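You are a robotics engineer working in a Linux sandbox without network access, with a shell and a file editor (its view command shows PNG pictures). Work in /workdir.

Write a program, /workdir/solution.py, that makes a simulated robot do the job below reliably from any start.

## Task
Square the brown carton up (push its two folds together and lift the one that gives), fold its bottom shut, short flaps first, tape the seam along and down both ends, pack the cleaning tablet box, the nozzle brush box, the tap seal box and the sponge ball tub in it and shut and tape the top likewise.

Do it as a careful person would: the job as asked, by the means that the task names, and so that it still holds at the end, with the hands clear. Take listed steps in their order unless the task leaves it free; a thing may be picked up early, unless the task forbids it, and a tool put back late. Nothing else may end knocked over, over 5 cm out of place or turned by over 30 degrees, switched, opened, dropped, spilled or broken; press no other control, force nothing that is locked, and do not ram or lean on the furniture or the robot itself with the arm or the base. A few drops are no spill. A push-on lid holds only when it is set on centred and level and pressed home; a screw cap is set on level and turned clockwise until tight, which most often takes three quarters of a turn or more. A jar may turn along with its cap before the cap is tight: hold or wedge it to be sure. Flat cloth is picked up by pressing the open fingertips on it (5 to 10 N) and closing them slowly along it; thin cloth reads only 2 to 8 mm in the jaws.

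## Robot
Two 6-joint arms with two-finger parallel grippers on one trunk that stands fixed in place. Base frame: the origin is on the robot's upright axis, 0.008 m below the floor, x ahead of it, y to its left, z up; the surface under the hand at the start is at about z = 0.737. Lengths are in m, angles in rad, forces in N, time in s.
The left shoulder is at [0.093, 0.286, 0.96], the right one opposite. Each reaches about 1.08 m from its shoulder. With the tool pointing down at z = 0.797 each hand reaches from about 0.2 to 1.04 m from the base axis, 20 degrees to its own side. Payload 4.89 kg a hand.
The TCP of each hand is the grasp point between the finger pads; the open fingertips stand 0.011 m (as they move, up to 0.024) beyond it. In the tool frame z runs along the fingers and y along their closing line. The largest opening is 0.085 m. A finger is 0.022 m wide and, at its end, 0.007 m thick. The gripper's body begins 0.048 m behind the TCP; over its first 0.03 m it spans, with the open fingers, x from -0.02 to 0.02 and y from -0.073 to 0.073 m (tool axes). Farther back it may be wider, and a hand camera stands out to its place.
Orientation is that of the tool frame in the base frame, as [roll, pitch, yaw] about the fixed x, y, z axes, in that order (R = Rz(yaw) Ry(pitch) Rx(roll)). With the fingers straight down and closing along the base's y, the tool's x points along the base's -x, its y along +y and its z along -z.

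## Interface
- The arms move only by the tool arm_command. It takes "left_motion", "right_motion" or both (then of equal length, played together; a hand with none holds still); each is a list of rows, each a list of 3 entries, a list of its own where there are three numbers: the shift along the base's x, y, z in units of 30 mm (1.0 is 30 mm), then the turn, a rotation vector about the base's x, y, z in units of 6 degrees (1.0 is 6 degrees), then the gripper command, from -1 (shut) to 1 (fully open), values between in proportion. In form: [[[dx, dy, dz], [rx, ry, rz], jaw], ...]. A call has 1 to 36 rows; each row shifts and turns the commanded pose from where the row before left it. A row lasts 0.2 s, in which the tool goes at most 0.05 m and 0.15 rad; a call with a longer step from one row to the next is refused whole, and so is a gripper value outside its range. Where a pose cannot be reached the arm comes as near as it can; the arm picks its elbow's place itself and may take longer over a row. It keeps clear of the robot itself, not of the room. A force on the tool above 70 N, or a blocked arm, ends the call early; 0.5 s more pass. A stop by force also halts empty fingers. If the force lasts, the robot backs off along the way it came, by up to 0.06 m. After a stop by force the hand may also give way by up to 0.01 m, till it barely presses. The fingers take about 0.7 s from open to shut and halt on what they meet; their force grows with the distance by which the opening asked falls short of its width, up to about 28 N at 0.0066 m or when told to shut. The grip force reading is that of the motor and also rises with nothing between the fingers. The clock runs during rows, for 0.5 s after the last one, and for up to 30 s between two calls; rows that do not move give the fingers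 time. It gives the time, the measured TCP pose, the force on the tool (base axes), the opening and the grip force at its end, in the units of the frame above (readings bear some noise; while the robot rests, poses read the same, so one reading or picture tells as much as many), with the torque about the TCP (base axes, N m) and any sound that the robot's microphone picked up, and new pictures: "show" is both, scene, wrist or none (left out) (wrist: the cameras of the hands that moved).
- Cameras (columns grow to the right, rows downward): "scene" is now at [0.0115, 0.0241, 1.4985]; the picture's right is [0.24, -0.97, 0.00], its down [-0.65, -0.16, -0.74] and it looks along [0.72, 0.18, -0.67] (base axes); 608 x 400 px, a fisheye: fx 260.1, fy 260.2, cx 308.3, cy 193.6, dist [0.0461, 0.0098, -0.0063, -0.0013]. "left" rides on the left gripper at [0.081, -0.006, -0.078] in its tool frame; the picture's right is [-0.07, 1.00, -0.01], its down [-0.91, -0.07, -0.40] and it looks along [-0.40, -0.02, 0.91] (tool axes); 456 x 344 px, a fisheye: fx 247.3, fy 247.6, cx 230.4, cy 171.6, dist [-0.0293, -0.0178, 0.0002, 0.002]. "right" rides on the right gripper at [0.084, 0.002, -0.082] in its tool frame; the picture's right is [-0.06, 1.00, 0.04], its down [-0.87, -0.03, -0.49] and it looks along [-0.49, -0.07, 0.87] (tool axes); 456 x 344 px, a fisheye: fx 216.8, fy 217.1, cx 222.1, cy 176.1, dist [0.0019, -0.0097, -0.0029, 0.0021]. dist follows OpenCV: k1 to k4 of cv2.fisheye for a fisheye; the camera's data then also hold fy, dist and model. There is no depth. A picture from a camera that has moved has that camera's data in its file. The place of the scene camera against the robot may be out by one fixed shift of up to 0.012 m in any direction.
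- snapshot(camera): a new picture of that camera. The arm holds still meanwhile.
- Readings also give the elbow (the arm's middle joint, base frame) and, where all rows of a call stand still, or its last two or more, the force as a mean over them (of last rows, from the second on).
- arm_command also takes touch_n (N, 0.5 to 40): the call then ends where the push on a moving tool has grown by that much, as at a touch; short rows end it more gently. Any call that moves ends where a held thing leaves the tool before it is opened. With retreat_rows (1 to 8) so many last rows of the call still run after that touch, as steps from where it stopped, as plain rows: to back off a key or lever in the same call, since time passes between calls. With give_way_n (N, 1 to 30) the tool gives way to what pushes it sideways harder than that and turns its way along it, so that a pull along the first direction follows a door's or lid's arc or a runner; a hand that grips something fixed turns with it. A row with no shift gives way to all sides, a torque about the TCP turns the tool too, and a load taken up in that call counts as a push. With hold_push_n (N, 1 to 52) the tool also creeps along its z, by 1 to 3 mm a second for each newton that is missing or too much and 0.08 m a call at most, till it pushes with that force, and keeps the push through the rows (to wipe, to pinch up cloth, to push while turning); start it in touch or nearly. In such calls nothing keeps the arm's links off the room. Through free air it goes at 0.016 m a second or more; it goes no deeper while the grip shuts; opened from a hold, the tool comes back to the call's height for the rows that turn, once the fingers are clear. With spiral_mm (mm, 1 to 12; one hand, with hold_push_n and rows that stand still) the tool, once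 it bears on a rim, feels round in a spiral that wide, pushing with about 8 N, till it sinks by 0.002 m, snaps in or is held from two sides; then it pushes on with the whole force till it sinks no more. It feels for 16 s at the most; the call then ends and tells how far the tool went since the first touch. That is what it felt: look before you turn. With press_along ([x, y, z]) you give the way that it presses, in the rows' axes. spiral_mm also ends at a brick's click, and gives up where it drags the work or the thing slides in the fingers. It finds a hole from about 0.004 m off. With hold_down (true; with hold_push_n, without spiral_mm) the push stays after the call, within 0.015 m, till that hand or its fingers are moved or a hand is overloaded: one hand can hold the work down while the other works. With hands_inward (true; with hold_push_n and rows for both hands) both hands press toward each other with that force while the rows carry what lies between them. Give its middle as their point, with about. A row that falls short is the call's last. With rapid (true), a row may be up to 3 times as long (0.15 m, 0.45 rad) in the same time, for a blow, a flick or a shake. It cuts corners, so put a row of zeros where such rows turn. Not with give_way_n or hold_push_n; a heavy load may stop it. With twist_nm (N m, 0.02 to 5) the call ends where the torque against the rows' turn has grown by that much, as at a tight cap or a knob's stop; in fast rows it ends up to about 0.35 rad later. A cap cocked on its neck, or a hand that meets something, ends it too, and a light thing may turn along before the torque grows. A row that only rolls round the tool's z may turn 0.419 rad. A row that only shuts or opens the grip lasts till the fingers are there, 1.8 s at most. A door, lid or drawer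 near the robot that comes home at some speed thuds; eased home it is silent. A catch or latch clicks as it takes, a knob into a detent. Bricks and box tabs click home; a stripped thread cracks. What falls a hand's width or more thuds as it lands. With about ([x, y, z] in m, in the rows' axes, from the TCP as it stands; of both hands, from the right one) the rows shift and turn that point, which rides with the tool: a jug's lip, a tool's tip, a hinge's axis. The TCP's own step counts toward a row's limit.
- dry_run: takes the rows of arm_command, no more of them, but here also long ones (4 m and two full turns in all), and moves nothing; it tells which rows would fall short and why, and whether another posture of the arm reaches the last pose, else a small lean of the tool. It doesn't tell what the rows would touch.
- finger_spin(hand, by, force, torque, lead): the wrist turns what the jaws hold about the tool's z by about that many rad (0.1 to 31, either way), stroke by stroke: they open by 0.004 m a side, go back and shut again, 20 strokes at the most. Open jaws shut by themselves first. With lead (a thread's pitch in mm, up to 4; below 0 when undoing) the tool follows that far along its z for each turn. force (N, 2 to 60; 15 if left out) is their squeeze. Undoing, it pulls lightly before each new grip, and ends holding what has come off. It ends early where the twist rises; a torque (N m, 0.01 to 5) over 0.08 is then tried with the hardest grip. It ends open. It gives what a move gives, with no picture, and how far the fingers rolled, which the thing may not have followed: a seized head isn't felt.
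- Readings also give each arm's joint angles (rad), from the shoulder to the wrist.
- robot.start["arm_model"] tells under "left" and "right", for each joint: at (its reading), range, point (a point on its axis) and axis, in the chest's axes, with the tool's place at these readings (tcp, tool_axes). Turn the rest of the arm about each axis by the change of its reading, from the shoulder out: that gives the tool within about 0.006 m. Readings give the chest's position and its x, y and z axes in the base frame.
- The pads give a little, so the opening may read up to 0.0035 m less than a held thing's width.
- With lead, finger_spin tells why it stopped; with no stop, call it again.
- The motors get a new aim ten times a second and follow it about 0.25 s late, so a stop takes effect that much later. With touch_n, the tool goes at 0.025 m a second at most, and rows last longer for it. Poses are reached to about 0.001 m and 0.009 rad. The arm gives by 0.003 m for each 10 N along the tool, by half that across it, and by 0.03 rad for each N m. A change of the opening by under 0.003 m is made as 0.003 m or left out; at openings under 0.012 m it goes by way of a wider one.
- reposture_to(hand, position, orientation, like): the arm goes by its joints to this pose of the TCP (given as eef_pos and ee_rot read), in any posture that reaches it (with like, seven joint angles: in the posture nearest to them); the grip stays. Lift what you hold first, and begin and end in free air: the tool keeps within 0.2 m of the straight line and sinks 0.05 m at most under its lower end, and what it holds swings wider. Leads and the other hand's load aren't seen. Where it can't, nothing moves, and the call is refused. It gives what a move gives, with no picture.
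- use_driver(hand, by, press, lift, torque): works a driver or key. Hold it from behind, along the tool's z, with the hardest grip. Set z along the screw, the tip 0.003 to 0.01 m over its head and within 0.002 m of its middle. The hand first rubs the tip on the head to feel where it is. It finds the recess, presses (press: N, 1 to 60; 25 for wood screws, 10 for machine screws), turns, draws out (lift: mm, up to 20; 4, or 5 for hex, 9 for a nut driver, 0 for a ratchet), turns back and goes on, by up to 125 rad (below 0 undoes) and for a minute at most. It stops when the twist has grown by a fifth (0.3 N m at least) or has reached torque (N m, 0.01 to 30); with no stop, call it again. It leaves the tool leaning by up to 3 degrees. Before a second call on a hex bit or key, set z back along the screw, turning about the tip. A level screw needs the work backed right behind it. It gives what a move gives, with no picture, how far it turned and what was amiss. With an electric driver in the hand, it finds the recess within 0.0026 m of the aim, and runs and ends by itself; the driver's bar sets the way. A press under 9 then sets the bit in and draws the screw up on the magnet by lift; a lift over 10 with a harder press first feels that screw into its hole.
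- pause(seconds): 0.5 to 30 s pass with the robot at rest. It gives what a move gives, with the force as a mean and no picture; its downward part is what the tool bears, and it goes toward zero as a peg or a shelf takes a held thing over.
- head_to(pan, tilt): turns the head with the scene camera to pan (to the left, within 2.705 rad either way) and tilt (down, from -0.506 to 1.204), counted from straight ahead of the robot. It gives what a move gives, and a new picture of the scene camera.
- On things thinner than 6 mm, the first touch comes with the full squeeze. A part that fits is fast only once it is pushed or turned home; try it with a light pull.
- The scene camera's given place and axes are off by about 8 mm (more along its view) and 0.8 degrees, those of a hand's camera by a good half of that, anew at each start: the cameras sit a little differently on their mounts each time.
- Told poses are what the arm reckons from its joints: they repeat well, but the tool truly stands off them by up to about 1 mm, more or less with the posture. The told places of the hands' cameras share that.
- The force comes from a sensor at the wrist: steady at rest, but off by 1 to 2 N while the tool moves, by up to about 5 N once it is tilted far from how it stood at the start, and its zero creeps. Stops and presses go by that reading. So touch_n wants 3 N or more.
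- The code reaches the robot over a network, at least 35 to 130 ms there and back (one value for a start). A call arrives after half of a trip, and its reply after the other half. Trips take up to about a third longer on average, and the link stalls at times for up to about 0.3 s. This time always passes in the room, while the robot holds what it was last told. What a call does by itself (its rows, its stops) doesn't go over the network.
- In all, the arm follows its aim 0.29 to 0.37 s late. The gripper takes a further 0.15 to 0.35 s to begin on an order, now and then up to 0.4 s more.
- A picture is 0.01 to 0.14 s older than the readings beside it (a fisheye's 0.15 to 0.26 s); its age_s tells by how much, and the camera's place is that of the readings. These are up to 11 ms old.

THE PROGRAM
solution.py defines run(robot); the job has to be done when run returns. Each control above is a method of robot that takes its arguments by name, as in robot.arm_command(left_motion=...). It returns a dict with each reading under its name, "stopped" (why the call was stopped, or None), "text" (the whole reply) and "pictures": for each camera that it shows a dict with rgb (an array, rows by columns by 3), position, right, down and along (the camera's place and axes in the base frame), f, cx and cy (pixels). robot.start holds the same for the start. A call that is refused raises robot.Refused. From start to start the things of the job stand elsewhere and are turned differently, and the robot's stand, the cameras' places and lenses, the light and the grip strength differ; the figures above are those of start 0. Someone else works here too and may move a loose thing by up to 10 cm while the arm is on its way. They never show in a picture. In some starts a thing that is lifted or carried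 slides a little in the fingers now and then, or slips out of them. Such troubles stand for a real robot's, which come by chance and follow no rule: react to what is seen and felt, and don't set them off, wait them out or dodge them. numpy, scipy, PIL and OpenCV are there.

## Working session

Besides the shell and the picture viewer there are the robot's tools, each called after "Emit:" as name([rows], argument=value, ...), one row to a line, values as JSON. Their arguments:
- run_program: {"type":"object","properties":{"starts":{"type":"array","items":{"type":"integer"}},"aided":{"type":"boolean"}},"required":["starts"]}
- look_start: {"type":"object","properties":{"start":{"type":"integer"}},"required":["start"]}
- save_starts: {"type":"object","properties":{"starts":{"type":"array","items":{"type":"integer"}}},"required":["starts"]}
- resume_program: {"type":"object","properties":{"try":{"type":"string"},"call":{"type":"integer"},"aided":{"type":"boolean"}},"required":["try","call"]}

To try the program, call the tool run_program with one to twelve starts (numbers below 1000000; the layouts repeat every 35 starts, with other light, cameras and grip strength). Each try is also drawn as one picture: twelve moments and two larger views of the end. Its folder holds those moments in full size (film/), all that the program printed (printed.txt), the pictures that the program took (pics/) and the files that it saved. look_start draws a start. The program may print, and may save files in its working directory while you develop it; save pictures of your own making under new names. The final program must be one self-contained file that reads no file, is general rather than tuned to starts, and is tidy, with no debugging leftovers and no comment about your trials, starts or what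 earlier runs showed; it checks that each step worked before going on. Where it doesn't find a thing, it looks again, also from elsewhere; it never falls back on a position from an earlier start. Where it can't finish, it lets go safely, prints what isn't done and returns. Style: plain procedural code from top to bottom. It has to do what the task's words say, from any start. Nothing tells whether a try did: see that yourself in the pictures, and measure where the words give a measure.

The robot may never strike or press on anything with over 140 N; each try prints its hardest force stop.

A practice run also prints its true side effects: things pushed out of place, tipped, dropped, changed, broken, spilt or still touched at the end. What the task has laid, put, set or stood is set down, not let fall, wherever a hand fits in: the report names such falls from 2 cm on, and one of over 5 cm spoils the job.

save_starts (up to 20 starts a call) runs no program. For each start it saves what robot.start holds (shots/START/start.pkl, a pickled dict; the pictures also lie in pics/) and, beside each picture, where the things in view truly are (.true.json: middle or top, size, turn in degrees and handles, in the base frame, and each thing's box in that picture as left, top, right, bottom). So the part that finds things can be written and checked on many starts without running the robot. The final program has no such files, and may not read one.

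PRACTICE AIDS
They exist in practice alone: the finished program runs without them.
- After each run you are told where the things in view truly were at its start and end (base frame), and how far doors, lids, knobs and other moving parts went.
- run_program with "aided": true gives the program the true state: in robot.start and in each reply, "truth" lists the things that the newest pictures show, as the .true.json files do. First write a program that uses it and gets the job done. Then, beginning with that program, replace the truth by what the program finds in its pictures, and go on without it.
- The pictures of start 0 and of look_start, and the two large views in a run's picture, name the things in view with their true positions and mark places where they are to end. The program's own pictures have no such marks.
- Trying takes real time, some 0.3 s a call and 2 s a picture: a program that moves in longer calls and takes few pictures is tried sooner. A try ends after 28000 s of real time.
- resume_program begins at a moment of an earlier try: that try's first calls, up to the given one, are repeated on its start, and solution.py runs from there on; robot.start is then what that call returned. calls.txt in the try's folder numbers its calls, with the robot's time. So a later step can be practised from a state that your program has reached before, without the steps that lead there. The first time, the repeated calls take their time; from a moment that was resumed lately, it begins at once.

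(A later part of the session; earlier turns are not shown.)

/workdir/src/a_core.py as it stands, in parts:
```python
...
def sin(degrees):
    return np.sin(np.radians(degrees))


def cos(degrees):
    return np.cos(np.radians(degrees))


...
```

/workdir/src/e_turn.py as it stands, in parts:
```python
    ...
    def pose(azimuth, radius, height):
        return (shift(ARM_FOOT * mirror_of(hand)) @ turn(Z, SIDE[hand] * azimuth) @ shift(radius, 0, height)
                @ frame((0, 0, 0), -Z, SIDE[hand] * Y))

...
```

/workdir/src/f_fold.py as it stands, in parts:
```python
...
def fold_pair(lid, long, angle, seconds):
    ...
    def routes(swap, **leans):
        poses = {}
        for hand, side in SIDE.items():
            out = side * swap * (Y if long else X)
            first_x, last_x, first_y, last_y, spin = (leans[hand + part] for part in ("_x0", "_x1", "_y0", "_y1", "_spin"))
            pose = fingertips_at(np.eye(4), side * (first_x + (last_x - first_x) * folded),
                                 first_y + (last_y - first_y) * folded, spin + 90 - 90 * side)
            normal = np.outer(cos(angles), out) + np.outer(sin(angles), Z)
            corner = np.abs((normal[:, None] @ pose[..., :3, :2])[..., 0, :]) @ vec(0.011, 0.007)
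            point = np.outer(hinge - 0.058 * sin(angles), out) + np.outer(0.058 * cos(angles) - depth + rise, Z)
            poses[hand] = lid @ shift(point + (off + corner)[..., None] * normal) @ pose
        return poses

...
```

```bash
cd /workdir && cat dev/dbg.py dev/x.py dev/fake.py dev/t5.py dev/mk.sh dev/last.sh dev/lay.py
```

```text
# ---------------------------------------------------------------- development helpers
import pickle, time
np.set_printoptions(precision=4, suppress=True, linewidth=200)
TRUTH = {}
LOG = []
class Spy:
    def __init__(s, r):
        s.r = r; s.start = r.start; s.Refused = r.Refused; s.n = 0; s.note(r.start)
    def note(s, o):
        for t in o.get('truth') or []:
            TRUTH[t['name'].replace('brown carton ', '')] = dict(t, n=s.n)
    def __getattr__(s, k):
        f = getattr(s.r, k)
        def g(**kw):
            o = f(**kw); s.n += 1; s.note(o)
            if o.get('stopped') and 'touch_n' not in kw: print('  [%d] STOP' % s.n, o['stopped'])
            ex = [l for l in o['text'].split('\n') if not l.startswith(('clock', 'left_', 'right_', 'chest', 'head', 'left joints', 'right joints', 'taken', 'stops so far', 'stopped', 'hardest'))]
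            if ex and VERBOSE: print('  [%d]' % s.n, ex)
            return o
        return g
VERBOSE = True
def st(tag='', *hands):
    K = now.get('K', np.eye(4)); R = K[:3, :3]
    f = lambda v, n: ' '.join('%.*f' % (n, x) for x in v)
    print('[%d]' % now['robot'].n, tag, *['%s p(%s) e(%s) F(%s) w%.1f' % (h[0].upper(), f((inverse(K) @ measured(h))[:3, 3] * 1000, 0), f((measured(h)[:3, 3] - aim(h)[:3, 3]) @ R * 1000, 0), f(force(h) @ R, 1), opening(h) * 1000) for h in hands or HANDS])
def snap(*cams):
    for c in cams: o = now['robot'].snapshot(camera=c)
    return o['pictures'][c]
def angles():
    n = now['robot'].n
    print('     ', *['%s%s=%.0f' % (k[0], k.split()[1][0].upper(), t['now']) for k, t in sorted(TRUTH.items(), key=lambda kv: kv[0].split()[::-1]) if 'now' in t and t['n'] == n])
def go(h, *poses, **kw):
    return play({h: list(poses)}, **kw)
_play = play
def play(routes, *a, **kw):
    if 'table' in now:
        steps = fill_in(now['aim'], {h: routes.get(h, [aim(h)]) for h in HANDS}, 0.03, 0.1); B = {}; msg = []
        for h in HANDS:
            P = np.array(steps[h]); q, left = solve_joints(h, P, 1 if joints_of(h)[4] > 0 else -1)
            m, r = B[h] = body_balls(h, P, q, now['gap'][h], now['load'][h])
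            if h not in routes: continue
            v = dict(part=(box_distance(m, now['table'], PARTITION_LOW, PARTITION_HIGH) - r).min(), wall=(box_distance(m, *furniture()[2]) - r).min(), body=min((box_distance(m, *b) - r).min() for b in furniture()[3:]), reach=left.min(), lim=np.minimum(q - JOINT_LOW, JOINT_HIGH - q).min() / 10, sing=np.abs(q[:, 4]).min() / 10,
                     tab=(box_distance(m, now['table'], vec(0, 0, -.04), vec(.8, .84, 0)) - r)[:, r > 0.012].min() + 0.01)
            msg += ['%s %s %.3f' % (h, k, x) for k, x in v.items() if x < 0.015]
        d = (np.linalg.norm(B['left'][0][:, :, None] - B['right'][0][:, None], axis=-1) - B['left'][1][:, None] - B['right'][1]).min()
        if d < 0.015: msg.append('arms %.3f' % d)
        if msg: print('  [%d] model:' % (now['robot'].n + 1), msg)
        if any(('part -' in m or 'wall -' in m) for m in msg): raise RuntimeError('model')
    why = _play(routes, *a, **kw)
    if (why and 'touch_n' not in kw and 'held thing' not in why or 'leant' in now['reading']['text']) and STRICT: snap('scene'); raise RuntimeError('stop')
    return why
STRICT = True
def setup(robot, s=None):
    robot = Spy(robot); begin(robot)
    if s is not None:
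        t = TABLES[str(s % 35)]; now['table'] = shift(t[:3]) @ turn(Z, math.degrees(t[3]))
    return robot
def flat_frame(s):
    top, yaw = INSIDE[str(s % 35)]
    K = shift(top) @ turn(Z, yaw) @ shift(0, 0.0445, 0); K[2, 3] = now['table'][2, 3]
    return K
def tipped(point, z, xh, gap):
    return frame(vec(*point), z, xh) @ shift(0, 0, -fingertip(gap))
def lean(d, deg):
    return -Z * math.cos(math.radians(deg)) - unit(d) * math.sin(math.radians(deg))
TABLES = {'0': [0.3971, -0.1174, 0.737, -0.574], '1': [0.1795, -0.1913, 0.732, -0.7181], '2': [0.2553, -0.1841, 0.723, -0.5247], '3': [0.3803, -0.1112, 0.723, -0.5769], '4': [0.2602, -0.2275, 0.723, -0.7255], '5': [0.2716, -0.1065, 0.737, -0.1473], '6': [0.2298, -0.1985, 0.725, -0.9491], '7': [0.2277, -0.2143, 0.724, -0.8893], '8': [0.2347, -0.1251, 0.734, -0.753], '9': [0.1938, -0.213, 0.737, -0.763], '10': [0.286, -0.0743, 0.739, -0.0461], '11': [0.2152, -0.1882, 0.723, -0.9996], '12': [0.3216, -0.1723, 0.734, -0.6546], '13': [0.2105, -0.2098, 0.727, -1.0269], '14': [0.2708, -0.2571, 0.74, -0.7073], '15': [0.2171, -0.1781, 0.724, -0.8871], '16': [0.2946, -0.2062, 0.731, -0.8476], '17': [0.1966, -0.2346, 0.728, -0.9862], '18': [0.1642, -0.2398, 0.74, -0.9989], '19': [0.1874, -0.1153, 0.731, -0.728], '20': [0.2144, -0.2405, 0.725, -0.9378], '21': [0.2177, -0.1769, 0.724, -0.8218], '22': [0.2377, -0.3778, 0.728, -0.5292], '23': [0.2472, -0.2716, 0.723, -0.7588], '24': [0.2862, -0.1772, 0.732, -0.6731], '25': [0.2233, -0.2108, 0.728, -0.9422], '26': [0.3267, -0.1929, 0.736, -0.7019], '27': [0.2134, -0.2583, 0.724, -0.6861], '28': [0.2189, -0.1739, 0.732, -0.8191], '29': [0.2813, -0.0659, 0.726, -0.5448], '30': [0.2963, -0.2706, 0.733, -0.6729], '31': [0.2404, -0.2447, 0.731, -0.73], '32': [0.2506, -0.1781, 0.735, -0.8418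], '33': [0.167, -0.163, 0.723, -0.6902], '34': [0.2711, -0.2069, 0.734, -0.5443]}
INSIDE = {'0': ([0.724, 0.173, 0.816], -110.0), '1': ([0.545, 0.128, 0.81], -125.0), '2': ([0.699, 0.149, 0.802], -122.0), '3': ([0.704, 0.207, 0.801], -124.0), '4': ([0.669, 0.006, 0.801], -151.0), '5': ([0.588, 0.356, 0.816], -111.0), '6': ([0.709, -0.024, 0.803], -164.0), '7': ([0.745, -0.065, 0.802], -144.0), '8': ([0.646, 0.09, 0.813], -108.0), '9': ([0.604, 0.047, 0.816], -134.0), '10': ([0.436, 0.393, 0.817], -93.0), '11': ([0.736, -0.106, 0.801], -163.0), '12': ([0.686, 0.042, 0.812], -76.0), '13': ([0.664, -0.068, 0.806], -159.0), '14': ([0.676, 0.048, 0.818], -142.0), '15': ([0.622, 0.045, 0.803], -123.0), '16': ([0.73, 0.002, 0.81], -166.0), '17': ([0.634, -0.158, 0.807], -64.0), '18': ([0.636, -0.143, 0.818], -130.0), '19': ([0.628, 0.194, 0.809], -108.0), '20': ([0.583, -0.052, 0.804], -131.0), '21': ([0.671, 0.03, 0.802], -133.0), '22': ([0.518, -0.078, 0.807], -117.0), '23': ([0.705, -0.044, 0.801], -126.0), '24': ([0.661, 0.12, 0.811], -133.0), '25': ([0.687, -0.034, 0.807], -143.0), '26': ([0.707, 0.083, 0.815], -132.0), '27': ([0.547, -0.086, 0.802], -44.0), '28': ([0.683, 0.03, 0.81], -132.0), '29': ([0.63, 0.285, 0.805], -134.0), '30': ([0.668, 0.016, 0.812], -129.0), '31': ([0.592, -0.001, 0.81], -113.0), '32': ([0.698, 0.077, 0.814], -143.0), '33': ([0.67, 0.084, 0.801], 180.0), '34': ([0.637, 0.14, 0.813], -115.0)}
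GUNS = {'0': ([0.659, -0.168, 0.766], -2.0), '1': ([0.412, -0.263, 0.761], 18.0), '2': ([0.504, -0.163, 0.752], -22.0), '3': ([0.583, -0.136, 0.752], 18.0), '4': ([0.57, -0.328, 0.752], -7.0), '5': ([0.501, 0.025, 0.766], -57.0), '6': ([0.408, -0.291, 0.754], -56.0), '7': ([0.464, -0.308, 0.753], -54.0), '8': ([0.522, -0.249, 0.763], -69.0), '9': ([0.4, -0.286, 0.766], 9.0), '10': ([0.469, 0.046, 0.768], -31.0), '11': ([0.455, -0.377, 0.752], -33.0), '12': ([0.6, -0.266, 0.763], -25.0), '13': ([0.462, -0.371, 0.756], -25.0), '14': ([0.501, -0.317, 0.769], -1.0), '15': ([0.486, -0.338, 0.753], 4.0), '16': ([0.544, -0.27, 0.76], -67.0), '17': ([0.456, -0.294, 0.757], -93.0), '18': ([0.434, -0.408, 0.769], -47.0), '19': ([0.463, -0.197, 0.76], 33.0), '20': ([0.477, -0.411, 0.754], -35.0), '21': ([0.439, -0.276, 0.753], -41.0), '22': ([0.48, -0.425, 0.757], -30.0), '23': ([0.537, -0.362, 0.752], -51.0), '24': ([0.477, -0.25, 0.761], 11.0), '25': ([0.408, -0.338, 0.757], -54.0), '26': ([0.532, -0.207, 0.765], -34.0), '27': ([0.472, -0.358, 0.753], -50.0), '28': ([0.483, -0.264, 0.761], -17.0), '29': ([0.546, -0.096, 0.755], -16.0), '30': ([0.488, -0.347, 0.762], 20.0), '31': ([0.497, -0.314, 0.76], -41.0), '32': ([0.475, -0.269, 0.764], -6.0), '33': ([0.378, -0.204, 0.752], -5.0), '34': ([0.546, -0.235, 0.763], 17.0)}
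def true_K():
    """Carton frame (origin on the outer face of the front wall) from the newest truth."""
    n = max(t['n'] for t in TRUTH.values()); T = {k: t for k, t in TRUTH.items() if t['n'] == n and 'pivot' in t}
    th = next((t['now'] if k != 'back wall' else 180 - t['now'] for k, t in T.items() if 'wall' in k), 90)
    c, s = math.cos(math.radians(th)), math.sin(math.radians(th)); d = vec(c, 0, s); o = vec(0, 0, .0035); nr = vec(s, 0, -c)
    M = {'left wall': o - .11 * X + .075 * d - .00175 * nr, 'right wall': o + .11 * X + .075 * d + .00175 * nr, 'back wall': o + .15 * d + .00175 * Z, 'front wall': o / 2}
    a, b = [], []
    for k, t in T.items():
        w = k.split()
        if w[1] == 'wall': a.append(M[k]); b.append(t['centre'])
        else:
            sg = 1 if w[1] == 'top' else -1
            p = M[w[0] + ' wall'] + sg * Y * (.047 if w[0] in ('left', 'right') else .0507)
            ax = np.cross(sg * Y, {'left': nr, 'right': -nr, 'front': Z, 'back': -Z}[w[0]])
            a += [p, p + .1 * ax, p - .1 * ax]; b += [t['pivot'], vec(*t['pivot']) + .1 * vec(*t['axis']), vec(*t['pivot']) - .1 * vec(*t['axis'])]
    a, b = np.array(a), np.array(b)
    K = np.eye(4); K[:3, :3] = Rotation.align_vectors(b - b.mean(0), a - a.mean(0))[0].as_matrix(); K[:3, 3] = b.mean(0) - K[:3, :3] @ a.mean(0)
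    e = np.abs(apply(K, a) - b).max()
    if e > .003: print('true_K resid', e)
    return K, th
def table_of(s):
    t = TABLES[str(s % 35)]; return shift(t[:3]) @ turn(Z, math.degrees(t[3]))
_choose = choose; NEED = ROOM_NEEDED; ROOM_NEEDED = -9; QUIET = .036
def choose(what, rating, **ranges):
    t = time.time(); p = _choose(what, rating, **ranges); now['spare'] = []
    m = rating(**{k: np.array([[v]]) for k, v in p.items()}).min(); LOG.append((what, m))
    if m < QUIET: print('  plan %s %.3f (%.0fs)' % (what, m, time.time() - t), fmt(p), '|', ' '.join('%d%s.%s=%.3f@%d' % (i, k[0][0], k[1], v.min(), v.argmin()) for i, sp in enumerate(now['spare']) for k, v in sp.items() if v.min() < min(.036, m + .008)))
    if m < NEED: raise RuntimeError('no room to ' + what)
    return p
def fmt(p): return ' '.join('%s=%.*f' % (k.replace('left_', 'l').replace('right_', 'r')[:5], 2 if abs(v) < 1 else 0, v) for k, v in p.items())
def true_things(T=None):
    out = {}
    for k, t in (T or TRUTH).items():
        if 'size' in t and 'centre' in t and k != 'brown carton':
            P = shift(t['centre']) @ turn(Z, t['yaw']); h = vec(*t['size']) / 2
            if 'gun' in k: out['gun'] = (P, vec(-.02, -.063, -.029), h); out['handle'] = (P, vec(-.153, -.03, -.029), vec(0, -.004, .016))
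            else: out[k] = (P, -h, h)
    out.setdefault('carton leaflet', (now['table'], vec(.44, .1, 0), vec(.7, .72, .27)))
    return out

def x_square(robot):
    K, th = true_K(); now['K'] = K
    now['things']['c'] = (now['table'], vec(0, 0, 0), vec(.8, .84, .06))
    lam = 14; sl, cl = math.sin(math.radians(lam)), math.cos(math.radians(lam))
    KK = lambda th: K @ shift(np.interp(th, [20, 80], [0, .075]), 0, 0)
    def R(th, clear, push=0, side=1, cam=-1):
        s, c = math.sin(math.radians(th)), math.cos(math.radians(th))
        psi = np.interp(th, [14, 38], [90, 0]); sp, cp = math.sin(math.radians(psi)), math.cos(math.radians(psi))
        cx, cz = .11 + .15 * c + .0035 * s, .0035 + .15 * s - .0035 * c
        pz = .007 + .15 * s + clear - OPEN * sl
        px = cx - (cz - pz) * min(sl / cl * cp, c / s) - push + .011 * sp
        return KK(th) @ shift(px, -.015 * sp, pz) @ turn(Z, side * psi) @ tipped([-OPEN / 2 * cl, 0, OPEN / 2 * sl], lean(X, lam), cam * Y, OPEN)
    def L(th, push=0, up=0):
        s, c = math.sin(math.radians(th)), math.cos(math.radians(th))
        ln, h = np.interp(th, [55, 102], [3, 26]), np.interp(th, [65, 90], [0, .05])
        return KK(th) @ tipped([-.11 - .0035 * s + h * c + push, 0, .0005 + .022 * math.sin(math.radians(min(ln, 13))) + up + h * s], lean(-X, ln), -X, 0.05) @ shift(0.011, 0, 0)
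    now['gap']['left'] = .05
    travel('left', L(2, -.008, .09)); travel('right', R(2, .1, -.008))
    play(dict(left=[L(2, -.008)], right=[R(2, .0115, -.008)]), speed=.1); st('down'); print(TRUTH['red tape gun']['centre'])
    play(dict(left=[L(2, .004)], right=[R(2, .0115, .004)]), speed=.03); st('push'); angles()
    play(dict(left=[L(2, .004)], right=[R(4.3, .0115, .004)]), speed=.03); st('push'); angles()
    play(dict(left=[L(2, .014)], right=[R(4.3, .0115, .014)]), speed=.03); st('push'); angles()
    play(dict(left=[L(2, .013), L(2, .006)], right=[R(7, .0115, .013), R(14, .009, .006)]), speed=.015); st('lift'); angles()
    if true_K()[1] < 8: raise RuntimeError('shut')
    for T in (np.arange(18, 79, 5), np.arange(82, 103, 5)):
        play(dict(left=[L(t, np.interp(t, [14, 40], [.005, .001])) for t in T], right=[R(t, np.interp(t, [14, 45, 92, 102], [.009, .004, .002, -.003]), np.interp(t, [14, 40], [.005, .001])) for t in T]), speed=.06)
    go('left', L(102, -.02, .01), shift(K[:3, 1] * -.2) @ L(102, -.05, .14))
    go('right', *[R(t, -.001, -.002) for t in np.linspace(102, 135.5, 7)[1:]], speed=.06); st('135', 'right')
    robot.pause(seconds=12)
    go('right', *[R(t, c, -.002) for t, c in ((128, 0), (118, 0), (106, .001), (96, .004), (88, .01), (85, .06))], speed=.06); snap('scene'); angles()
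def true_B():
    K, th = true_K(); return K @ shift(.075 * math.cos(math.radians(th)), 0, .0785)
def x_turn(robot, rolls, heights, place):
    S = true_S(); now['things'] = true_things(); now['K'] = S
    p, spare = plan_turn(S, rolls, heights, place)
    now['things']['c'] = (true_B(), -HALF, HALF)
    now['gap'].update(left=ROLLING_GAP, right=ROLLING_GAP)
    W = lambda u, sq: turning_over(np.array(u, float), sq, S, rolls, heights, **p)
    for h in HANDS: travel(h, W([0], -.025)[0][h][0])
    play(W([0], .003)[0], speed=.04); st('squeeze')
    for a, b in ((0, 1), (1, 3), (3, 3.9), (3.9, 4)):
        r, c = W(np.linspace(a, b, 11 if b < 4 else 2), .003); play(r, speed=.1, spin=.5); st('u%.1f' % b); snap('scene'); angles()
        d, w = step_between(c[-1], true_B()); print('   off', d @ S[:3, :3] * 1000, np.degrees(w @ S[:3, :3]))
    play(W([4], -.025)[0], speed=.04); snap('scene'); angles(); print((inverse(true_S()) @ true_B())[:3])
    now['things']['c'] = (true_B(), -HALF, HALF)
def true_S():
    K, th = true_K(); B = K @ shift(.075 * math.cos(math.radians(th)), 0, .0785)
    return frame([*B[:2, 3], now['table'][2, 3]], Z, B[:3, 0])
T22 = {'brown carton': {'centre': [0.558, -0.098, 0.73], 'size': [0.22, 0.101, 0.004], 'yaw': -117.0}, 'cleaning tablet box': {'centre': [0.842, 0.036, 0.745], 'size': [0.098, 0.053, 0.033], 'yaw': 64.0}, 'nozzle brush box': {'centre': [0.618, 0.096, 0.742], 'size': [0.127, 0.037, 0.027], 'yaw': 154.0}, 'tap seal box': {'centre': [0.765, 0.122, 0.742], 'size': [0.066, 0.049, 0.027], 'yaw': 70.0}, 'sponge ball tub': {'centre': [0.654, 0.258, 0.745], 'size': [0.051, 0.051, 0.034], 'yaw': -111.0}, 'carton leaflet': {'centre': [0.908, -0.309, 0.861], 'size': [0.42, 0.193, 0.265], 'yaw': -123.0}, 'red tape gun': {'centre': [0.48, -0.425,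 0.757], 'size': [0.307, 0.125, 0.058], 'yaw': -30.0}}
def resume22(robot):
    robot = setup(robot, 22); snap('scene'); TRUTH.update({k: dict(v, n=-1) for k, v in T22.items() if k not in TRUTH})
    S = true_S(); now['things'] = true_things(); now['things']['c'] = (true_B(), -HALF, HALF); now['K'] = S @ shift(0, 0, .1795)
    return robot, now['K']
def LF(F, h, a, r=.058, off=0, ln=25):
    sg = SIDE[h]
    return F @ shift(sg * .008, -sg * (.075 - r * sin(a) + (.0035 + off) * cos(a) + .007), -.0035 + r * cos(a) + (.0035 + off) * sin(a)) @ tipped([0, 0, 0], lean(sg * X, ln), sg * X, 0) @ shift(-.011, 0, 0)
def gun_at(F, x, z, al):
    return F @ shift(x, 0, z) @ turn(Y, al) @ turn(X, 90) @ shift(-.1415, .0505, 0)
def gun_grip(tilt, cam):
    return shift(-.06, -.017, .003) @ turn(Y, -tilt) @ frame(vec(0, 0, 0), -Z, cam * X)
def holder(F, x, y, z, lx, ly, yaw, gap):
    return F @ shift(x, y, z) @ turn(Y, lx) @ turn(X, -ly) @ turn(Z, yaw) @ tipped([0, 0, 0], -Z, X, gap)
GB = np.array([(.036, .009, 0, .056), (.125, -.04, 0, .02), (.09, -.03, 0, .025)] + [(x, -.017, 0, .018) for x in (-.14, -.11, -.03)])
exec(open('/workdir/dev/off.py').read())
import sys, io, contextlib, traceback; sys.path.insert(0,'/workdir/dev'); from lay import truth
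from multiprocessing import Pool
class Fake:
    Refused = RuntimeError
    def __init__(s, n):
        s.start = pickle.load(open('/workdir/shots/%d/start.pkl' % n, 'rb')); s.o = {k: v for k, v in s.start.items() if k != 'pictures'}; s.o.update(text='', stopped=None); s.rows = 0
        s.P = {}
        for h in HANDS: s.P[h] = shift(s.o[h + '_eef_pos']); s.P[h][:3, :3] = Rotation.from_euler('xyz', s.o[h + '_ee_rot']).as_matrix()
    def put(s, h, like=None):
        q0 = np.delete(like if like is not None else s.o[h + '_joint angles'], 2)
        q = min((solve_joints(h, s.P[h][None], w)[0][0] for w in (1, -1)), key=lambda q: np.abs(q - q0).max())
        if np.abs(q - q0).max() > .8: print('  JUMP', h, q - q0)
        s.o.update({h + '_eef_pos': s.P[h][:3, 3].tolist(), h + '_ee_rot': Rotation.from_matrix(s.P[h][:3, :3]).as_euler('xyz').tolist(), h + '_joint angles': np.insert(q, 2, 0).tolist()})
    def arm_command(s, **k):
        for h in HANDS:
            for d, r, j in k.get(h + '_motion', []):
                s.P[h] = stepped(s.P[h], vec(*d) * .03, np.radians(vec(*r) * 6)); s.put(h); s.o[h + '_gripper_width'] = (j + 1) / 2 * OPEN
        s.rows += len(k.get('left_motion') or k.get('right_motion'))
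        return dict(s.o)
    def reposture_to(s, hand, position, orientation, like):
        s.P[hand] = shift(position); s.P[hand][:3, :3] = Rotation.from_euler('xyz', orientation).as_matrix(); s.put(hand, like); return dict(s.o)
    def pause(s, **k): return dict(s.o)
def fake(s):
    robot = setup(Fake(s), s); T = truth(s); now['things'] = true_things(T); LOG.clear(); return robot, T
def _job(s):
    buf = io.StringIO(); t = time.time()
    with contextlib.redirect_stdout(buf):
        try: JOB(*fake(s), s)
        except RuntimeError as e: print('  FAIL', e, [f.name + ':%d' % f.lineno for f in traceback.extract_tb(e.__traceback__)][1:])
    return '%2d %s (%.0fs)\n' % (s, ' '.join('%d' % (1000 * min(m, .04)) for w, m in LOG), time.time() - t) + buf.getvalue()
def sweep(job):
    global JOB; JOB = job
    with Pool(2) as P:
        for r in P.imap(_job, [int(a) for a in sys.argv[1:]] or range(35)): print(r, end='', flush=True)
exec(open('/workdir/dev/fake.py').read())
QUIET=.028
def job(robot,T,s):
    tb=now['table']; S=tb@shift(.125,.42,0)@turn(Z,-40)
    stand_bottom_up(tb@shift(.14,.38,.0785)@turn(Z,-90),S)
    fold_pair(S@shift(0,0,.1795),False,130,8); fold_pair(S@shift(0,0,.1795),True,95,8)
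sweep(job)
#!/bin/bash
# usage: mk.sh exp.py  -> solution.py from core + debug + experiment
cd /workdir; cat src/[a-y]_*.py dev/dbg.py "$@" > solution.py; python3 -m py_compile solution.py
#!/bin/bash
# usage: last.sh pattern cols scale  -> montage of the newest run's pictures
cd /workdir; d=$(ls -dt runs/* | head -1); python3 dev/pics.py dev/v.png ${2:-3} ${3:-1} $(ls $d/pics/*${1}*.png | grep -v /000_)
import json, glob, numpy as np, cv2, math
T = json.load(open('/workdir/dev/tables.json'))
def truth(s):
    out = {}
    for f in glob.glob('/workdir/shots/%d/pics/*.true.json' % s):
        d = json.load(open(f))
        for t in (d if isinstance(d, list) else d.get('things', d)): out[t['name'].replace('brown carton ', '')] = t
    return out
if __name__ == '__main__':
    tiles = []
    for s in range(35):
        t = T[str(s)]; c, n = math.cos(t[3]), math.sin(t[3]); Rm = np.array([[c, -n], [n, c]])
        S = 170; im = np.full((235, 228, 3), 255, np.uint8)
        tp = lambda p: np.int32(np.round(np.stack([(0.87 - p[..., 1]) * S, (0.72 - p[..., 0]) * S], -1)))
        b2t = lambda p: (np.array(p)[..., :2] - t[:2]) @ Rm
        cv2.polylines(im, [tp(np.array([[0, 0], [.8, 0], [.8, .84], [0, .84]]))], True, (0, 0, 0))
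        cv2.fillPoly(im, [tp(np.array([[.28, -.14], [1.2, -.14], [1.2, -.025], [.28, -.025]]))], (120, 120, 120))
        def rect(c0, yaw, x0, x1, y0, y1, col):
            a = math.radians(yaw); R = np.array([[math.cos(a), -math.sin(a)], [math.sin(a), math.cos(a)]])
            cv2.fillPoly(im, [tp(b2t(np.array([[x0, y0], [x1, y0], [x1, y1], [x0, y1]]) @ R.T + c0[:2]))], col)
        for k, v in truth(s).items():
            if k == 'inside':
                rect(v['top'], v['yaw'], -.11, .26, .0445 - .125, .0445 + .125, (90, 140, 190)); rect(v['top'], v['yaw'], .24, .26, .0445 - .125, .0445 - .1, (0, 0, 0))
            elif 'gun' in k:
                rect(v['centre'], v['yaw'], -.153, 0, -.028, -.006, (0, 0, 220)); rect(v['centre'], v['yaw'], -.018, .153, -.062, .062, (0, 130, 255))
            elif 'size' in v:
                a, b = v['size'][0] / 2, v['size'][1] / 2
                rect(v['centre'], v['yaw'], -a, a, -b, b, {'c': (200, 80, 0), 'n': (0, 160, 0), 't': (0, 0, 200), 's': (0, 200, 200)}.get(k[0], (200, 200, 200)))
        for y in (.42, -.42): cv2.circle(im, tuple(tp(b2t([.06, y])).tolist()), 6, (200, 0, 200), -1)
        cv2.putText(im, str(s), (3, 228), 0, .6, (0, 0, 0)); im[0] = 0; im[:, 0] = 0
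        tiles.append(im)
    cv2.imwrite('/workdir/dev/v.png', np.vstack([np.hstack(tiles[i:i + 7]) for i in range(0, 35, 7)]))
```

View /workdir/dev/layouts.png

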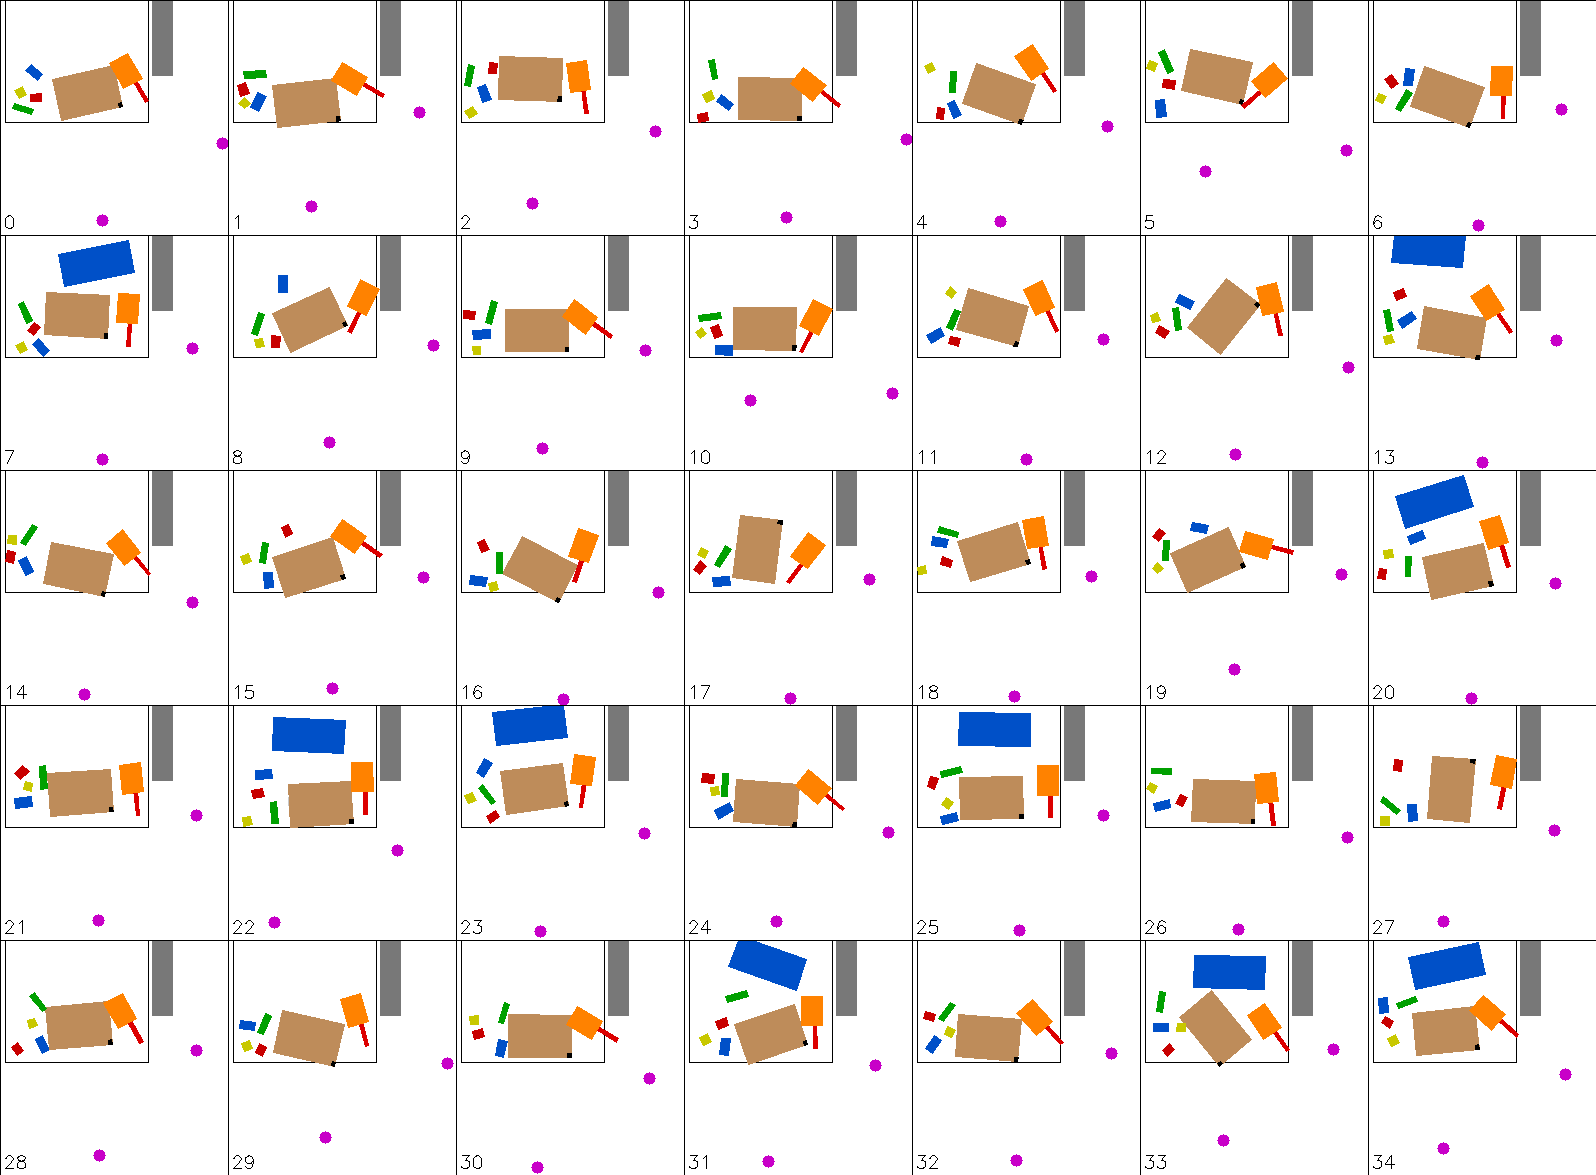

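View /workdir/start0/pics/000_scene.png

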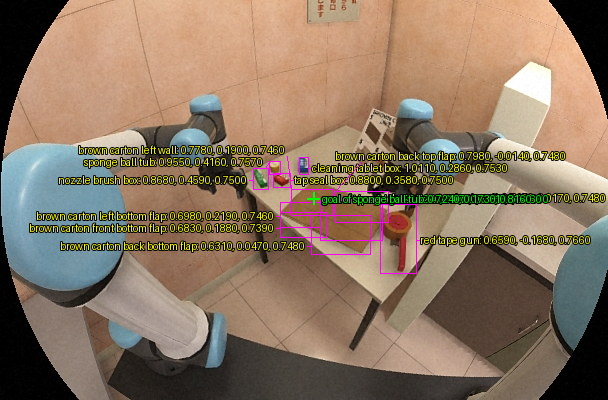

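```bash
cd /workdir && cat dev/e3.py dev/e4.py dev/off.py dev/t4.py; ls runs | tail -12; ls runs/037*/ runs/037*/film | head -40; cat shots/0/pics/000_scene.true.json | head -c 5000
```

```text
def run(robot):
    robot, F = resume22(robot); G = now['things']['gun'][0]; th = [v for k, v in now['things'].items() if k not in ('gun', 'handle', 'c')]
    grip = gun_grip(10, 1); load = np.c_[apply(inverse(grip), GB[:, :3]), GB[:, 3]]
    now['gap'].update(left=.05, right=.07)
    travel('left', shift(F[:3, 0] * -.1 + F[:3, 1] * -.2) @ aim('left'))
    H = lambda z: holder(F, -.05, 0, z, -20, 0, 0, .07)
    print(solve_joints('right', H(0)[None]))
    travel('right', H(.1)); go('right', H(.05), H(-.003), speed=.06); st('hold', 'right'); snap('right', 'scene'); angles()
    travel('left', G @ shift(0, 0, .08) @ grip); go('left', G @ grip, speed=.1); set_gaps(left=0); st('grip', 'left'); go('left', G @ shift(0, 0, .08) @ grip, speed=.1)
    del now['things']['gun'], now['things']['handle']; now['load']['left'] = load
    travel('left', gun_at(F, .16, -.045, 88) @ grip); st('at'); snap('left', 'right', 'scene'); angles(); print(TRUTH['red tape gun'], gun_at(F, .16, -.045, 88))
def run(robot):
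    robot, F = resume22(robot); grip = shift(-.003, -.0012, -.003) @ gun_grip(15.8, 1); now['gap'].update(left=0, right=.07); now['things'].pop('gun'); now['things'].pop('handle')
    now['things']['c'] = box = (F, vec(-.1135, -.0785, -.18), vec(.1135, .0785, 0))
    load = now['load']['left'] = np.c_[apply(inverse(grip), GB[:, :3]), GB[:, 3]]; th = [v for k, v in now['things'].items() if k != 'c']
    def r1(hx, lx, yaw):
        return rate(dict(left=gun_at(F, vec(.12, .07) + 0 * lx, .012, vec(90, 90)) @ grip, right=holder(F, hx + vec(0, 0), 0, 0, lx, 0, 180 * (yaw > 0), .07)), dict(left=.022, right=.07), th, dict(left=load), [box])
    p1, m = choose(r1, hx=(-.09, -.05, 0), lx=(-55, -20, 0), yaw=(-1, -1, -.5)); print(m, fmt(p1), why_tight(r1, p1))
    def r2(hx, lx, ly, yaw):
        return rate(dict(left=gun_at(F, vec(.07, 0, -.06, -.125) + 0 * lx, .012, vec(90, 75, 60, 48)) @ grip, right=holder(F, hx + np.zeros(4), .058, 0, lx, ly, yaw, 0)), dict(left=.022, right=0), th, dict(left=load), [box])
    p2, m = choose(r2, hx=(-.09, 0, .09), lx=(-45, 0, 45), ly=(0, 30, 60), yaw=(-200, 90, 200)); print(m, fmt(p2), why_tight(r2, p2))
    go('right', *[holder(F, -.061, 0, -.005, a, 0, 0, .07) @ shift(.011, 0, 0) for a in np.linspace(-20, p1['lx'], 4)], speed=.05)
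    def g(*P, speed=.05, **k):
        play(dict(left=[gun_at(F, *p) @ grip for p in P]), speed=speed, **k); snap('scene'); st(np.array(P[-1]), 'left'); t = TRUTH['red tape gun']
        print('      gun', np.round(apply(inverse(measured('left') @ inverse(grip)), t['centre']) * 1000), t['tilt'], 'box', np.round((inverse(F) @ true_B())[:3, 3] * 1000))
    arc = lambda x, A, r, al: [(x + rr * cos(a), -.002 + rr * sin(a), al) for a, rr in zip(A, np.linspace(*r, len(A)))]
    g((.135, -.045, 90)); g((.118, -.045, 90)); g((.118, -.01, 90)); g(*arc(.1115, [0, 30, 60, 90], (.009, .011), 90)); g((.07, .009, 90)); snap('right'); angles()
    H = lambda z: holder(F, p2['hx'], .058, z + .006, p2['lx'], p2['ly'], p2['yaw'], 0)
    now['gap']['right'] = .08; go('right', shift(0, 0, .03) @ aim('right')); snap('right'); angles(); now['gap']['right'] = 0
    travel('right', H(.03)); go('right', H(-.008), speed=.05); snap('right'); st('side')
    g((0, .009, 75)); snap('right'); g((-.105, .009, 48)); snap('right'); g(*arc(-.1115, [90, 120, 150, 180], (.011, .010), 48)); g((-.1215, -.045, 48)); snap('right')
    for al in (54, 60, 68): g((-.1215, -.045, al))
    g((-.15, -.045, 68)); g((-.17, 0, 68)); snap('right')
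import glob
for f in sorted(glob.glob('/workdir/src/[a-y]_*.py')) + ['/workdir/dev/dbg.py']: exec(compile(open(f).read(), f, 'exec'))
exec(open('/workdir/dev/off.py').read())
import sys; sys.path.insert(0,'dev'); from lay import truth
from multiprocessing import Pool
def wall(hand,out,clock,rock):
    e=.011*np.sign(rock)
    return turn(X,clock)@shift(SIDE[hand]*(.0785+out),0,0)@frame((0,0,0),-SIDE[hand]*X,-Z)@shift(-e,0,0)@turn(Y,rock)@shift(e,0,-fingertip(.06))
YAWS=(-135,-120,-105,-90,-75)
def job(s):
  T=now['table']=table_of(s); th=[v for k,v in true_things(truth(s)).items()]; out=''
  for mode in ('q','h'):
   for sg in (1,-1):
    out+=' |'
    for yaw0 in YAWS:
     ms=[]
     for (h0,h1,ro) in (((.11,.1135,90),(.1135,.07,90)) if mode=='q' else ((.105,.075,180),)):
      u=np.r_[0,.3,1:3.1:(.5 if mode=='q' else .25),3.7,4]; over=ramp(u,1,3); air=ramp(u,.3,1)-ramp(u,3,3.7); o=np.r_[.02,0*u[2:],.02]
      def rating(ax,ay,az,aw,lc,l0,l1,rc,r0,r1):
        B=T@shift(.13+ax*air,.40+ay*air,h0+(az-h0)*ramp(u,0,1)+(h1-az)*ramp(u,3,4))@turn(Z,yaw0+aw*air)@turn(X,sg*ro*(over-.5))
        return rate(dict(left=B@wall('left',o,lc,l0+(l1-l0)*over),right=B@wall('right',o,rc,r0+(r1-r0)*over)),dict(left=.06,right=.06),th)
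      c=(-40,0,60) if mode=='q' else (-120,0,120); r=(-35,50,65)
      p,m=choose(rating,ax=(-.2,0,.1),ay=(-.15,0,.15),az=(.17,.18,.32),aw=(-40,0,60),lc=c,l0=r,l1=r,rc=(-180,0,180),r0=r,r1=r); ms.append(m)
     out+=' %4d'%(1000*min(ms))
  return '%2d'%s+out
with Pool(2) as P:
    for r in P.imap(job,(22,0,5,13,29,19,3,11)): print(r)
026_start22
027_start22
028_start22
029_start22
030_start22
031_start22
032_start22
033_start22
034_start22
035_start22
036_start22
037_start22
runs/037_start22/:
calls.txt
film
film.png
pics
printed.txt
solution.py

runs/037_start22/film:
00_275s.png
01_275s.png
02_275s.png
03_275s.png
04_278s.png
05_280s.png
06_280s.png
07_281s.png
08_283s.png
09_285s.png
10_285s.png
11_285s.png
{"time_s": 0.0, "things": [{"name": "cleaning tablet box", "centre": [1.011, 0.286, 0.753], "size": [0.091, 0.049, 0.03], "yaw": 15.0, "tilt": 0, "foot_top_z": [0.737, 0.768], "box": [299, 157, 308, 174]}, {"name": "brown carton inside", "top": [0.724, 0.173, 0.816], "size": [0.208, 0.138], "yaw": -110.0}, {"name": "nozzle brush box", "centre": [0.868, 0.459, 0.75], "size": [0.118, 0.034, 0.025], "yaw": 39.0, "tilt": 0, "foot_top_z": [0.737, 0.762], "box": [253, 168, 268, 189]}, {"name": "tap seal box", "centre": [0.88, 0.358, 0.75], "size": [0.061, 0.046, 0.025], "yaw": 59.0, "tilt": 0, "foot_top_z": [0.737, 0.762], "box": [273, 173, 290, 187]}, {"name": "sponge ball tub", "centre": [0.955, 0.416, 0.757], "size": [0.051, 0.051, 0.038], "yaw": 86.0, "tilt": 0, "foot_top_z": [0.737, 0.776], "box": [269, 161, 280, 174]}, {"name": "red tape gun", "centre": [0.659, -0.168, 0.766], "size": [0.307, 0.125, 0.058], "yaw": -2.0, "tilt": 0, "foot_top_z": [0.737, 0.795], "handles": [[0.565, -0.182, 0.766]], "box": [380, 204, 416, 273]}, {"name": "brown carton right bottom flap",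 "centre": [0.623, 0.013, 0.742], "handles": [[0.603, 0.045, 0.741]], "moves": "turns", "axis": [0.34, 0.94, -0.03], "pivot": [0.659, 0.0, 0.742], "now": -0.0, "shut_open": [90.0, 0.0]}, {"name": "brown carton back bottom flap", "centre": [0.631, 0.047, 0.748], "handles": [[0.591, 0.024, 0.748]], "moves": "turns", "axis": [-0.34, -0.94, 0.0], "pivot": [0.667, 0.034, 0.748], "now": 0.0, "shut_open": [90.0, 0.0], "box": [311, 215, 370, 254]}, {"name": "brown carton back wall", "centre": [0.715, 0.017, 0.748], "moves": "turns", "axis": [-0.94, 0.34, 0.0], "pivot": [0.677, -0.087, 0.746], "now": 178.0, "shut_open": [90.0, 0.0], "box": [320, 200, 382, 240]}, {"name": "brown carton left bottom flap", "centre": [0.698, 0.219, 0.746], "handles": [[0.662, 0.207, 0.747]], "moves": "turns", "axis": [-0.34, -0.94, 0.03], "pivot": [0.734, 0.206, 0.746], "now": 0.0, "shut_open": [90.0, 0.0], "box": [280, 202, 320, 227]}, {"name": "brown carton back top flap", "centre": [0.798, -0.014, 0.748], "handles": [[0.826, -0.024, 0.748]], "moves": "turns", "axis": [0.34, 0.94, 0.0], "pivot": [0.762, -0.001, 0.748], "now": 0.0, "shut_open": [90.0, 0.0], "box": [335, 191, 388, 222]}, {"name": "brown carton front bottom flap", "centre": [0.683, 0.188, 0.739], "handles": [[0.667, 0.232, 0.739]], "moves": "turns", "axis": [0.34, 0.94, 0.0], "pivot": [0.718, 0.175, 0.739], "now": 0.0, "shut_open": [90.0, 0.0], "box": [280, 212, 326, 237]}, {"name": "brown carton left wall", "centre": [0.778, 0.19, 0.746], "moves": "turns", "axis": [-0.94, 0.34, 0.0], "pivot": [0.752, 0.12, 0.747], "now": 2.0, "shut_open": [90.0, 0.0], "box": [291, 189, 333, 215]}]}
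```

```bash
cd /workdir && export OMP_NUM_THREADS=1 OPENBLAS_NUM_THREADS=1 && python3 - <<'E'
p='src/f_fold.py'; s=open(p).read()
s=s.replace("out = side * swap * (Y if long else X)","out = side * np.asarray(swap)[..., None] * (Y if long else X)")
s=s.replace("normal = np.outer(cos(angles), out) + np.outer(sin(angles), Z)","normal = cos(angles)[:, None] * out + np.outer(sin(angles), Z)")
s=s.replace("(normal[:, None] @ pose[..., :3, :2])","(normal[..., None, :] @ pose[..., :3, :2])")
s=s.replace("point = np.outer(hinge - 0.058 * sin(angles), out) +","point = (hinge - 0.058 * sin(angles))[:, None] * out +")
open(p,'w').write(s)
E
time python3 dev/t5.py 22 0 5 13 29 19 3 11
```

```text
22 40 40 40 26 (6s)
  [1] ['']
  [2] ['']
  [3] ['']
  [4] ['']
  [5] ['']
  [6] ['']
  [7] ['']
  [8] ['']
  [9] model: ['right tab 0.002']
  [9] ['']
  [10] ['']
  [11] ['']
  [12] ['']
  [13] ['']
  [14] ['']
  [15] ['']
  [16] ['']
  plan fold the flaps 0.027 (2s) swap=1 lx0=16 lx1=18 ly0=-1 ly1=-25 lspin=88 rx0=13 rx1=11 ry0=6 ry1=25 rspin=73 | 0b.arms=0.027@8
  [17] ['']
  [18] ['']
  [19] ['']
  [20] ['']
  [21] ['']
 0 40 40 40 27 (6s)
  [1] ['']
  [2] ['']
  [3] ['']
  [4] ['']
  [5] ['']
  [6] ['']
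  [7] ['']
  [8] ['']
  [9] ['']
  [10] ['']
  [11] ['']
  [12] model: ['left tab 0.003']
  [12] ['']
  [13] ['']
  [14] ['']
  [15] ['']
  [16] ['']
  [17] ['']
  [18] ['']
  [19] ['']
  [20] ['']
  plan fold the flaps 0.027 (2s) swap=-1 lx0=15 lx1=15 ly0=3 ly1=25 lspin=-88 rx0=15 rx1=10 ry0=-0.69 ry1=-25 rspin=-86 | 0b.arms=0.027@8
  [21] ['']
  [22] ['']
  [23] ['']
  [24] ['']
  [25] ['']
 5 36 40 40 27 (6s)
  [1] ['']
  [2] ['']
  [3] ['']
  [4] ['']
  [5] ['']
  [6] ['']
  [7] ['']
  [8] ['']
  [9] ['']
  [10] ['']
  [11] model: ['right tab 0.003']
  [11] ['']
  [12] ['']
  [13] ['']
  [14] ['']
  [15] ['']
  [16] ['']
  [17] ['']
  [18] ['']
  plan fold the flaps 0.027 (2s) swap=-1 lx0=12 lx1=12 ly0=2 ly1=25 lspin=-87 rx0=17 rx1=14 ry0=-0.29 ry1=-25 rspin=-86 | 0b.arms=0.027@8
  [19] ['']
  [20] ['']
  [21] ['']
  [22] ['']
  [23] ['']
13 40 40 40 27 (6s)
  [1] model: ['right part 0.011']
  [1] ['']
  [2] ['']
  [3] model: ['left lim 0.013']
  [3] ['']
  [4] ['']
  [5] ['']
  [6] ['']
  [7] ['']
  [8] ['']
  [9] ['']
  [10] model: ['left tab 0.003']
  [10] ['']
  [11] ['']
  [12] ['']
  [13] ['']
  [14] ['']
  [15] ['']
  [16] ['']
  [17] ['']
  plan fold the flaps 0.027 (2s) swap=1 lx0=28 lx1=10 ly0=-4 ly1=-25 lspin=87 rx0=4 rx1=5 ry0=-12 ry1=25 rspin=84 | 0r.room=0.031@8 0b.arms=0.027@8
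  [18] ['']
  [19] ['']
  [20] ['']
  [21] ['']
  [22] ['']
29 40 40 40 25 (7s)
  [1] model: ['right part 0.012']
  [1] ['']
  [2] ['']
  [3] ['']
  [4] ['']
  [5] model: ['left lim 0.013']
  [5] ['']
  [6] ['']
  [7] ['']
  [8] ['']
  [9] ['']
  [10] ['']
  [11] ['']
  [12] ['']
  [13] ['']
  [14] ['']
  [15] model: ['left tab 0.003']
  [15] ['']
  [16] ['']
  [17] ['']
  [18] ['']
  [19] ['']
  [20] ['']
  [21] ['']
  [22] ['']
  [23] ['']
  [24] ['']
  [25] ['']
  plan fold the flaps 0.026 (2s) swap=1 lx0=21 lx1=20 ly0=-3 ly1=-25 lspin=57 rx0=21 rx1=28 ry0=-13 ry1=22 rspin=-77 | 0r.room=0.032@8 0r.reach=0.032@8 0b.arms=0.026@8
  [26] ['']
  [27] ['']
  [28] model: ['right reach 0.012']
  [28] ['']
  [29] ['']
  [30] ['']
19 40 40 40 27 (7s)
  [1] model: ['right part 0.004']
  [1] ['']
  [2] ['']
  [3] ['']
  [4] ['']
  [5] ['']
  [6] ['']
  [7] model: ['left lim 0.013']
  [7] ['']
  [8] ['']
  [9] ['']
  [10] ['']
  [11] ['']
  [12] ['']
  [13] ['']
  [14] ['']
  [15] ['']
  [16] ['']
  [17] model: ['left tab 0.003']
  [17] ['']
  [18] ['']
  [19] ['']
  [20] ['']
  [21] ['']
  [22] ['']
  [23] ['']
  [24] ['']
  [25] ['']
  [26] ['']
  [27] ['']
  plan fold the flaps 0.027 (2s) swap=-1 lx0=13 lx1=20 ly0=0.71 ly1=25 lspin=-87 rx0=21 rx1=17 ry0=-4 ry1=-25 rspin=-86 | 0b.arms=0.027@8
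  [28] ['']
  [29] ['']
  [30] ['']
  [31] ['']
  [32] ['']
 3 40 40 40 27 (6s)
  [1] ['']
  [2] ['']
  [3] ['']
  [4] ['']
  [5] ['']
  [6] ['']
  [7] ['']
  [8] ['']
  [9] ['']
  [10] ['']
  [11] ['']
  [12] model: ['left tab 0.003']
  [12] ['']
  [13] ['']
  [14] ['']
  [15] ['']
  [16] ['']
  [17] ['']
  [18] ['']
  [19] ['']
  [20] ['']
  [21] ['']
  plan fold the flaps 0.027 (2s) swap=-1 lx0=12 lx1=17 ly0=3 ly1=25 lspin=-86 rx0=13 rx1=17 ry0=3 ry1=-25 rspin=-86 | 0b.arms=0.027@8
  [22] ['']
  [23] ['']
  [24] ['']
  [25] ['']
  [26] ['']
11 40 40 40 27 (6s)
  [1] model: ['right part 0.001']
  [1] ['']
  [2] model: ['left lim 0.013']
  [2] ['']
  [3] ['']
  [4] ['']
  [5] ['']
  [6] ['']
  [7] ['']
  [8] ['']
  [9] model: ['left tab 0.003']
  [9] ['']
  [10] ['']
  [11] ['']
  [12] ['']
  [13] ['']
  [14] ['']
  [15] ['']
  [16] ['']
  [17] ['']
  [18] ['']
  plan fold the flaps 0.027 (2s) swap=1 lx0=18 lx1=10 ly0=-6 ly1=-25 lspin=92 rx0=-10 rx1=-4 ry0=3 ry1=25 rspin=85 | 0b.arms=0.027@8
  [19] ['']
  [20] ['']
  [21] ['']
  [22] ['']
  [23] ['']
real	0m24.564s
user	0m40.790s
sys	0m6.653s
```

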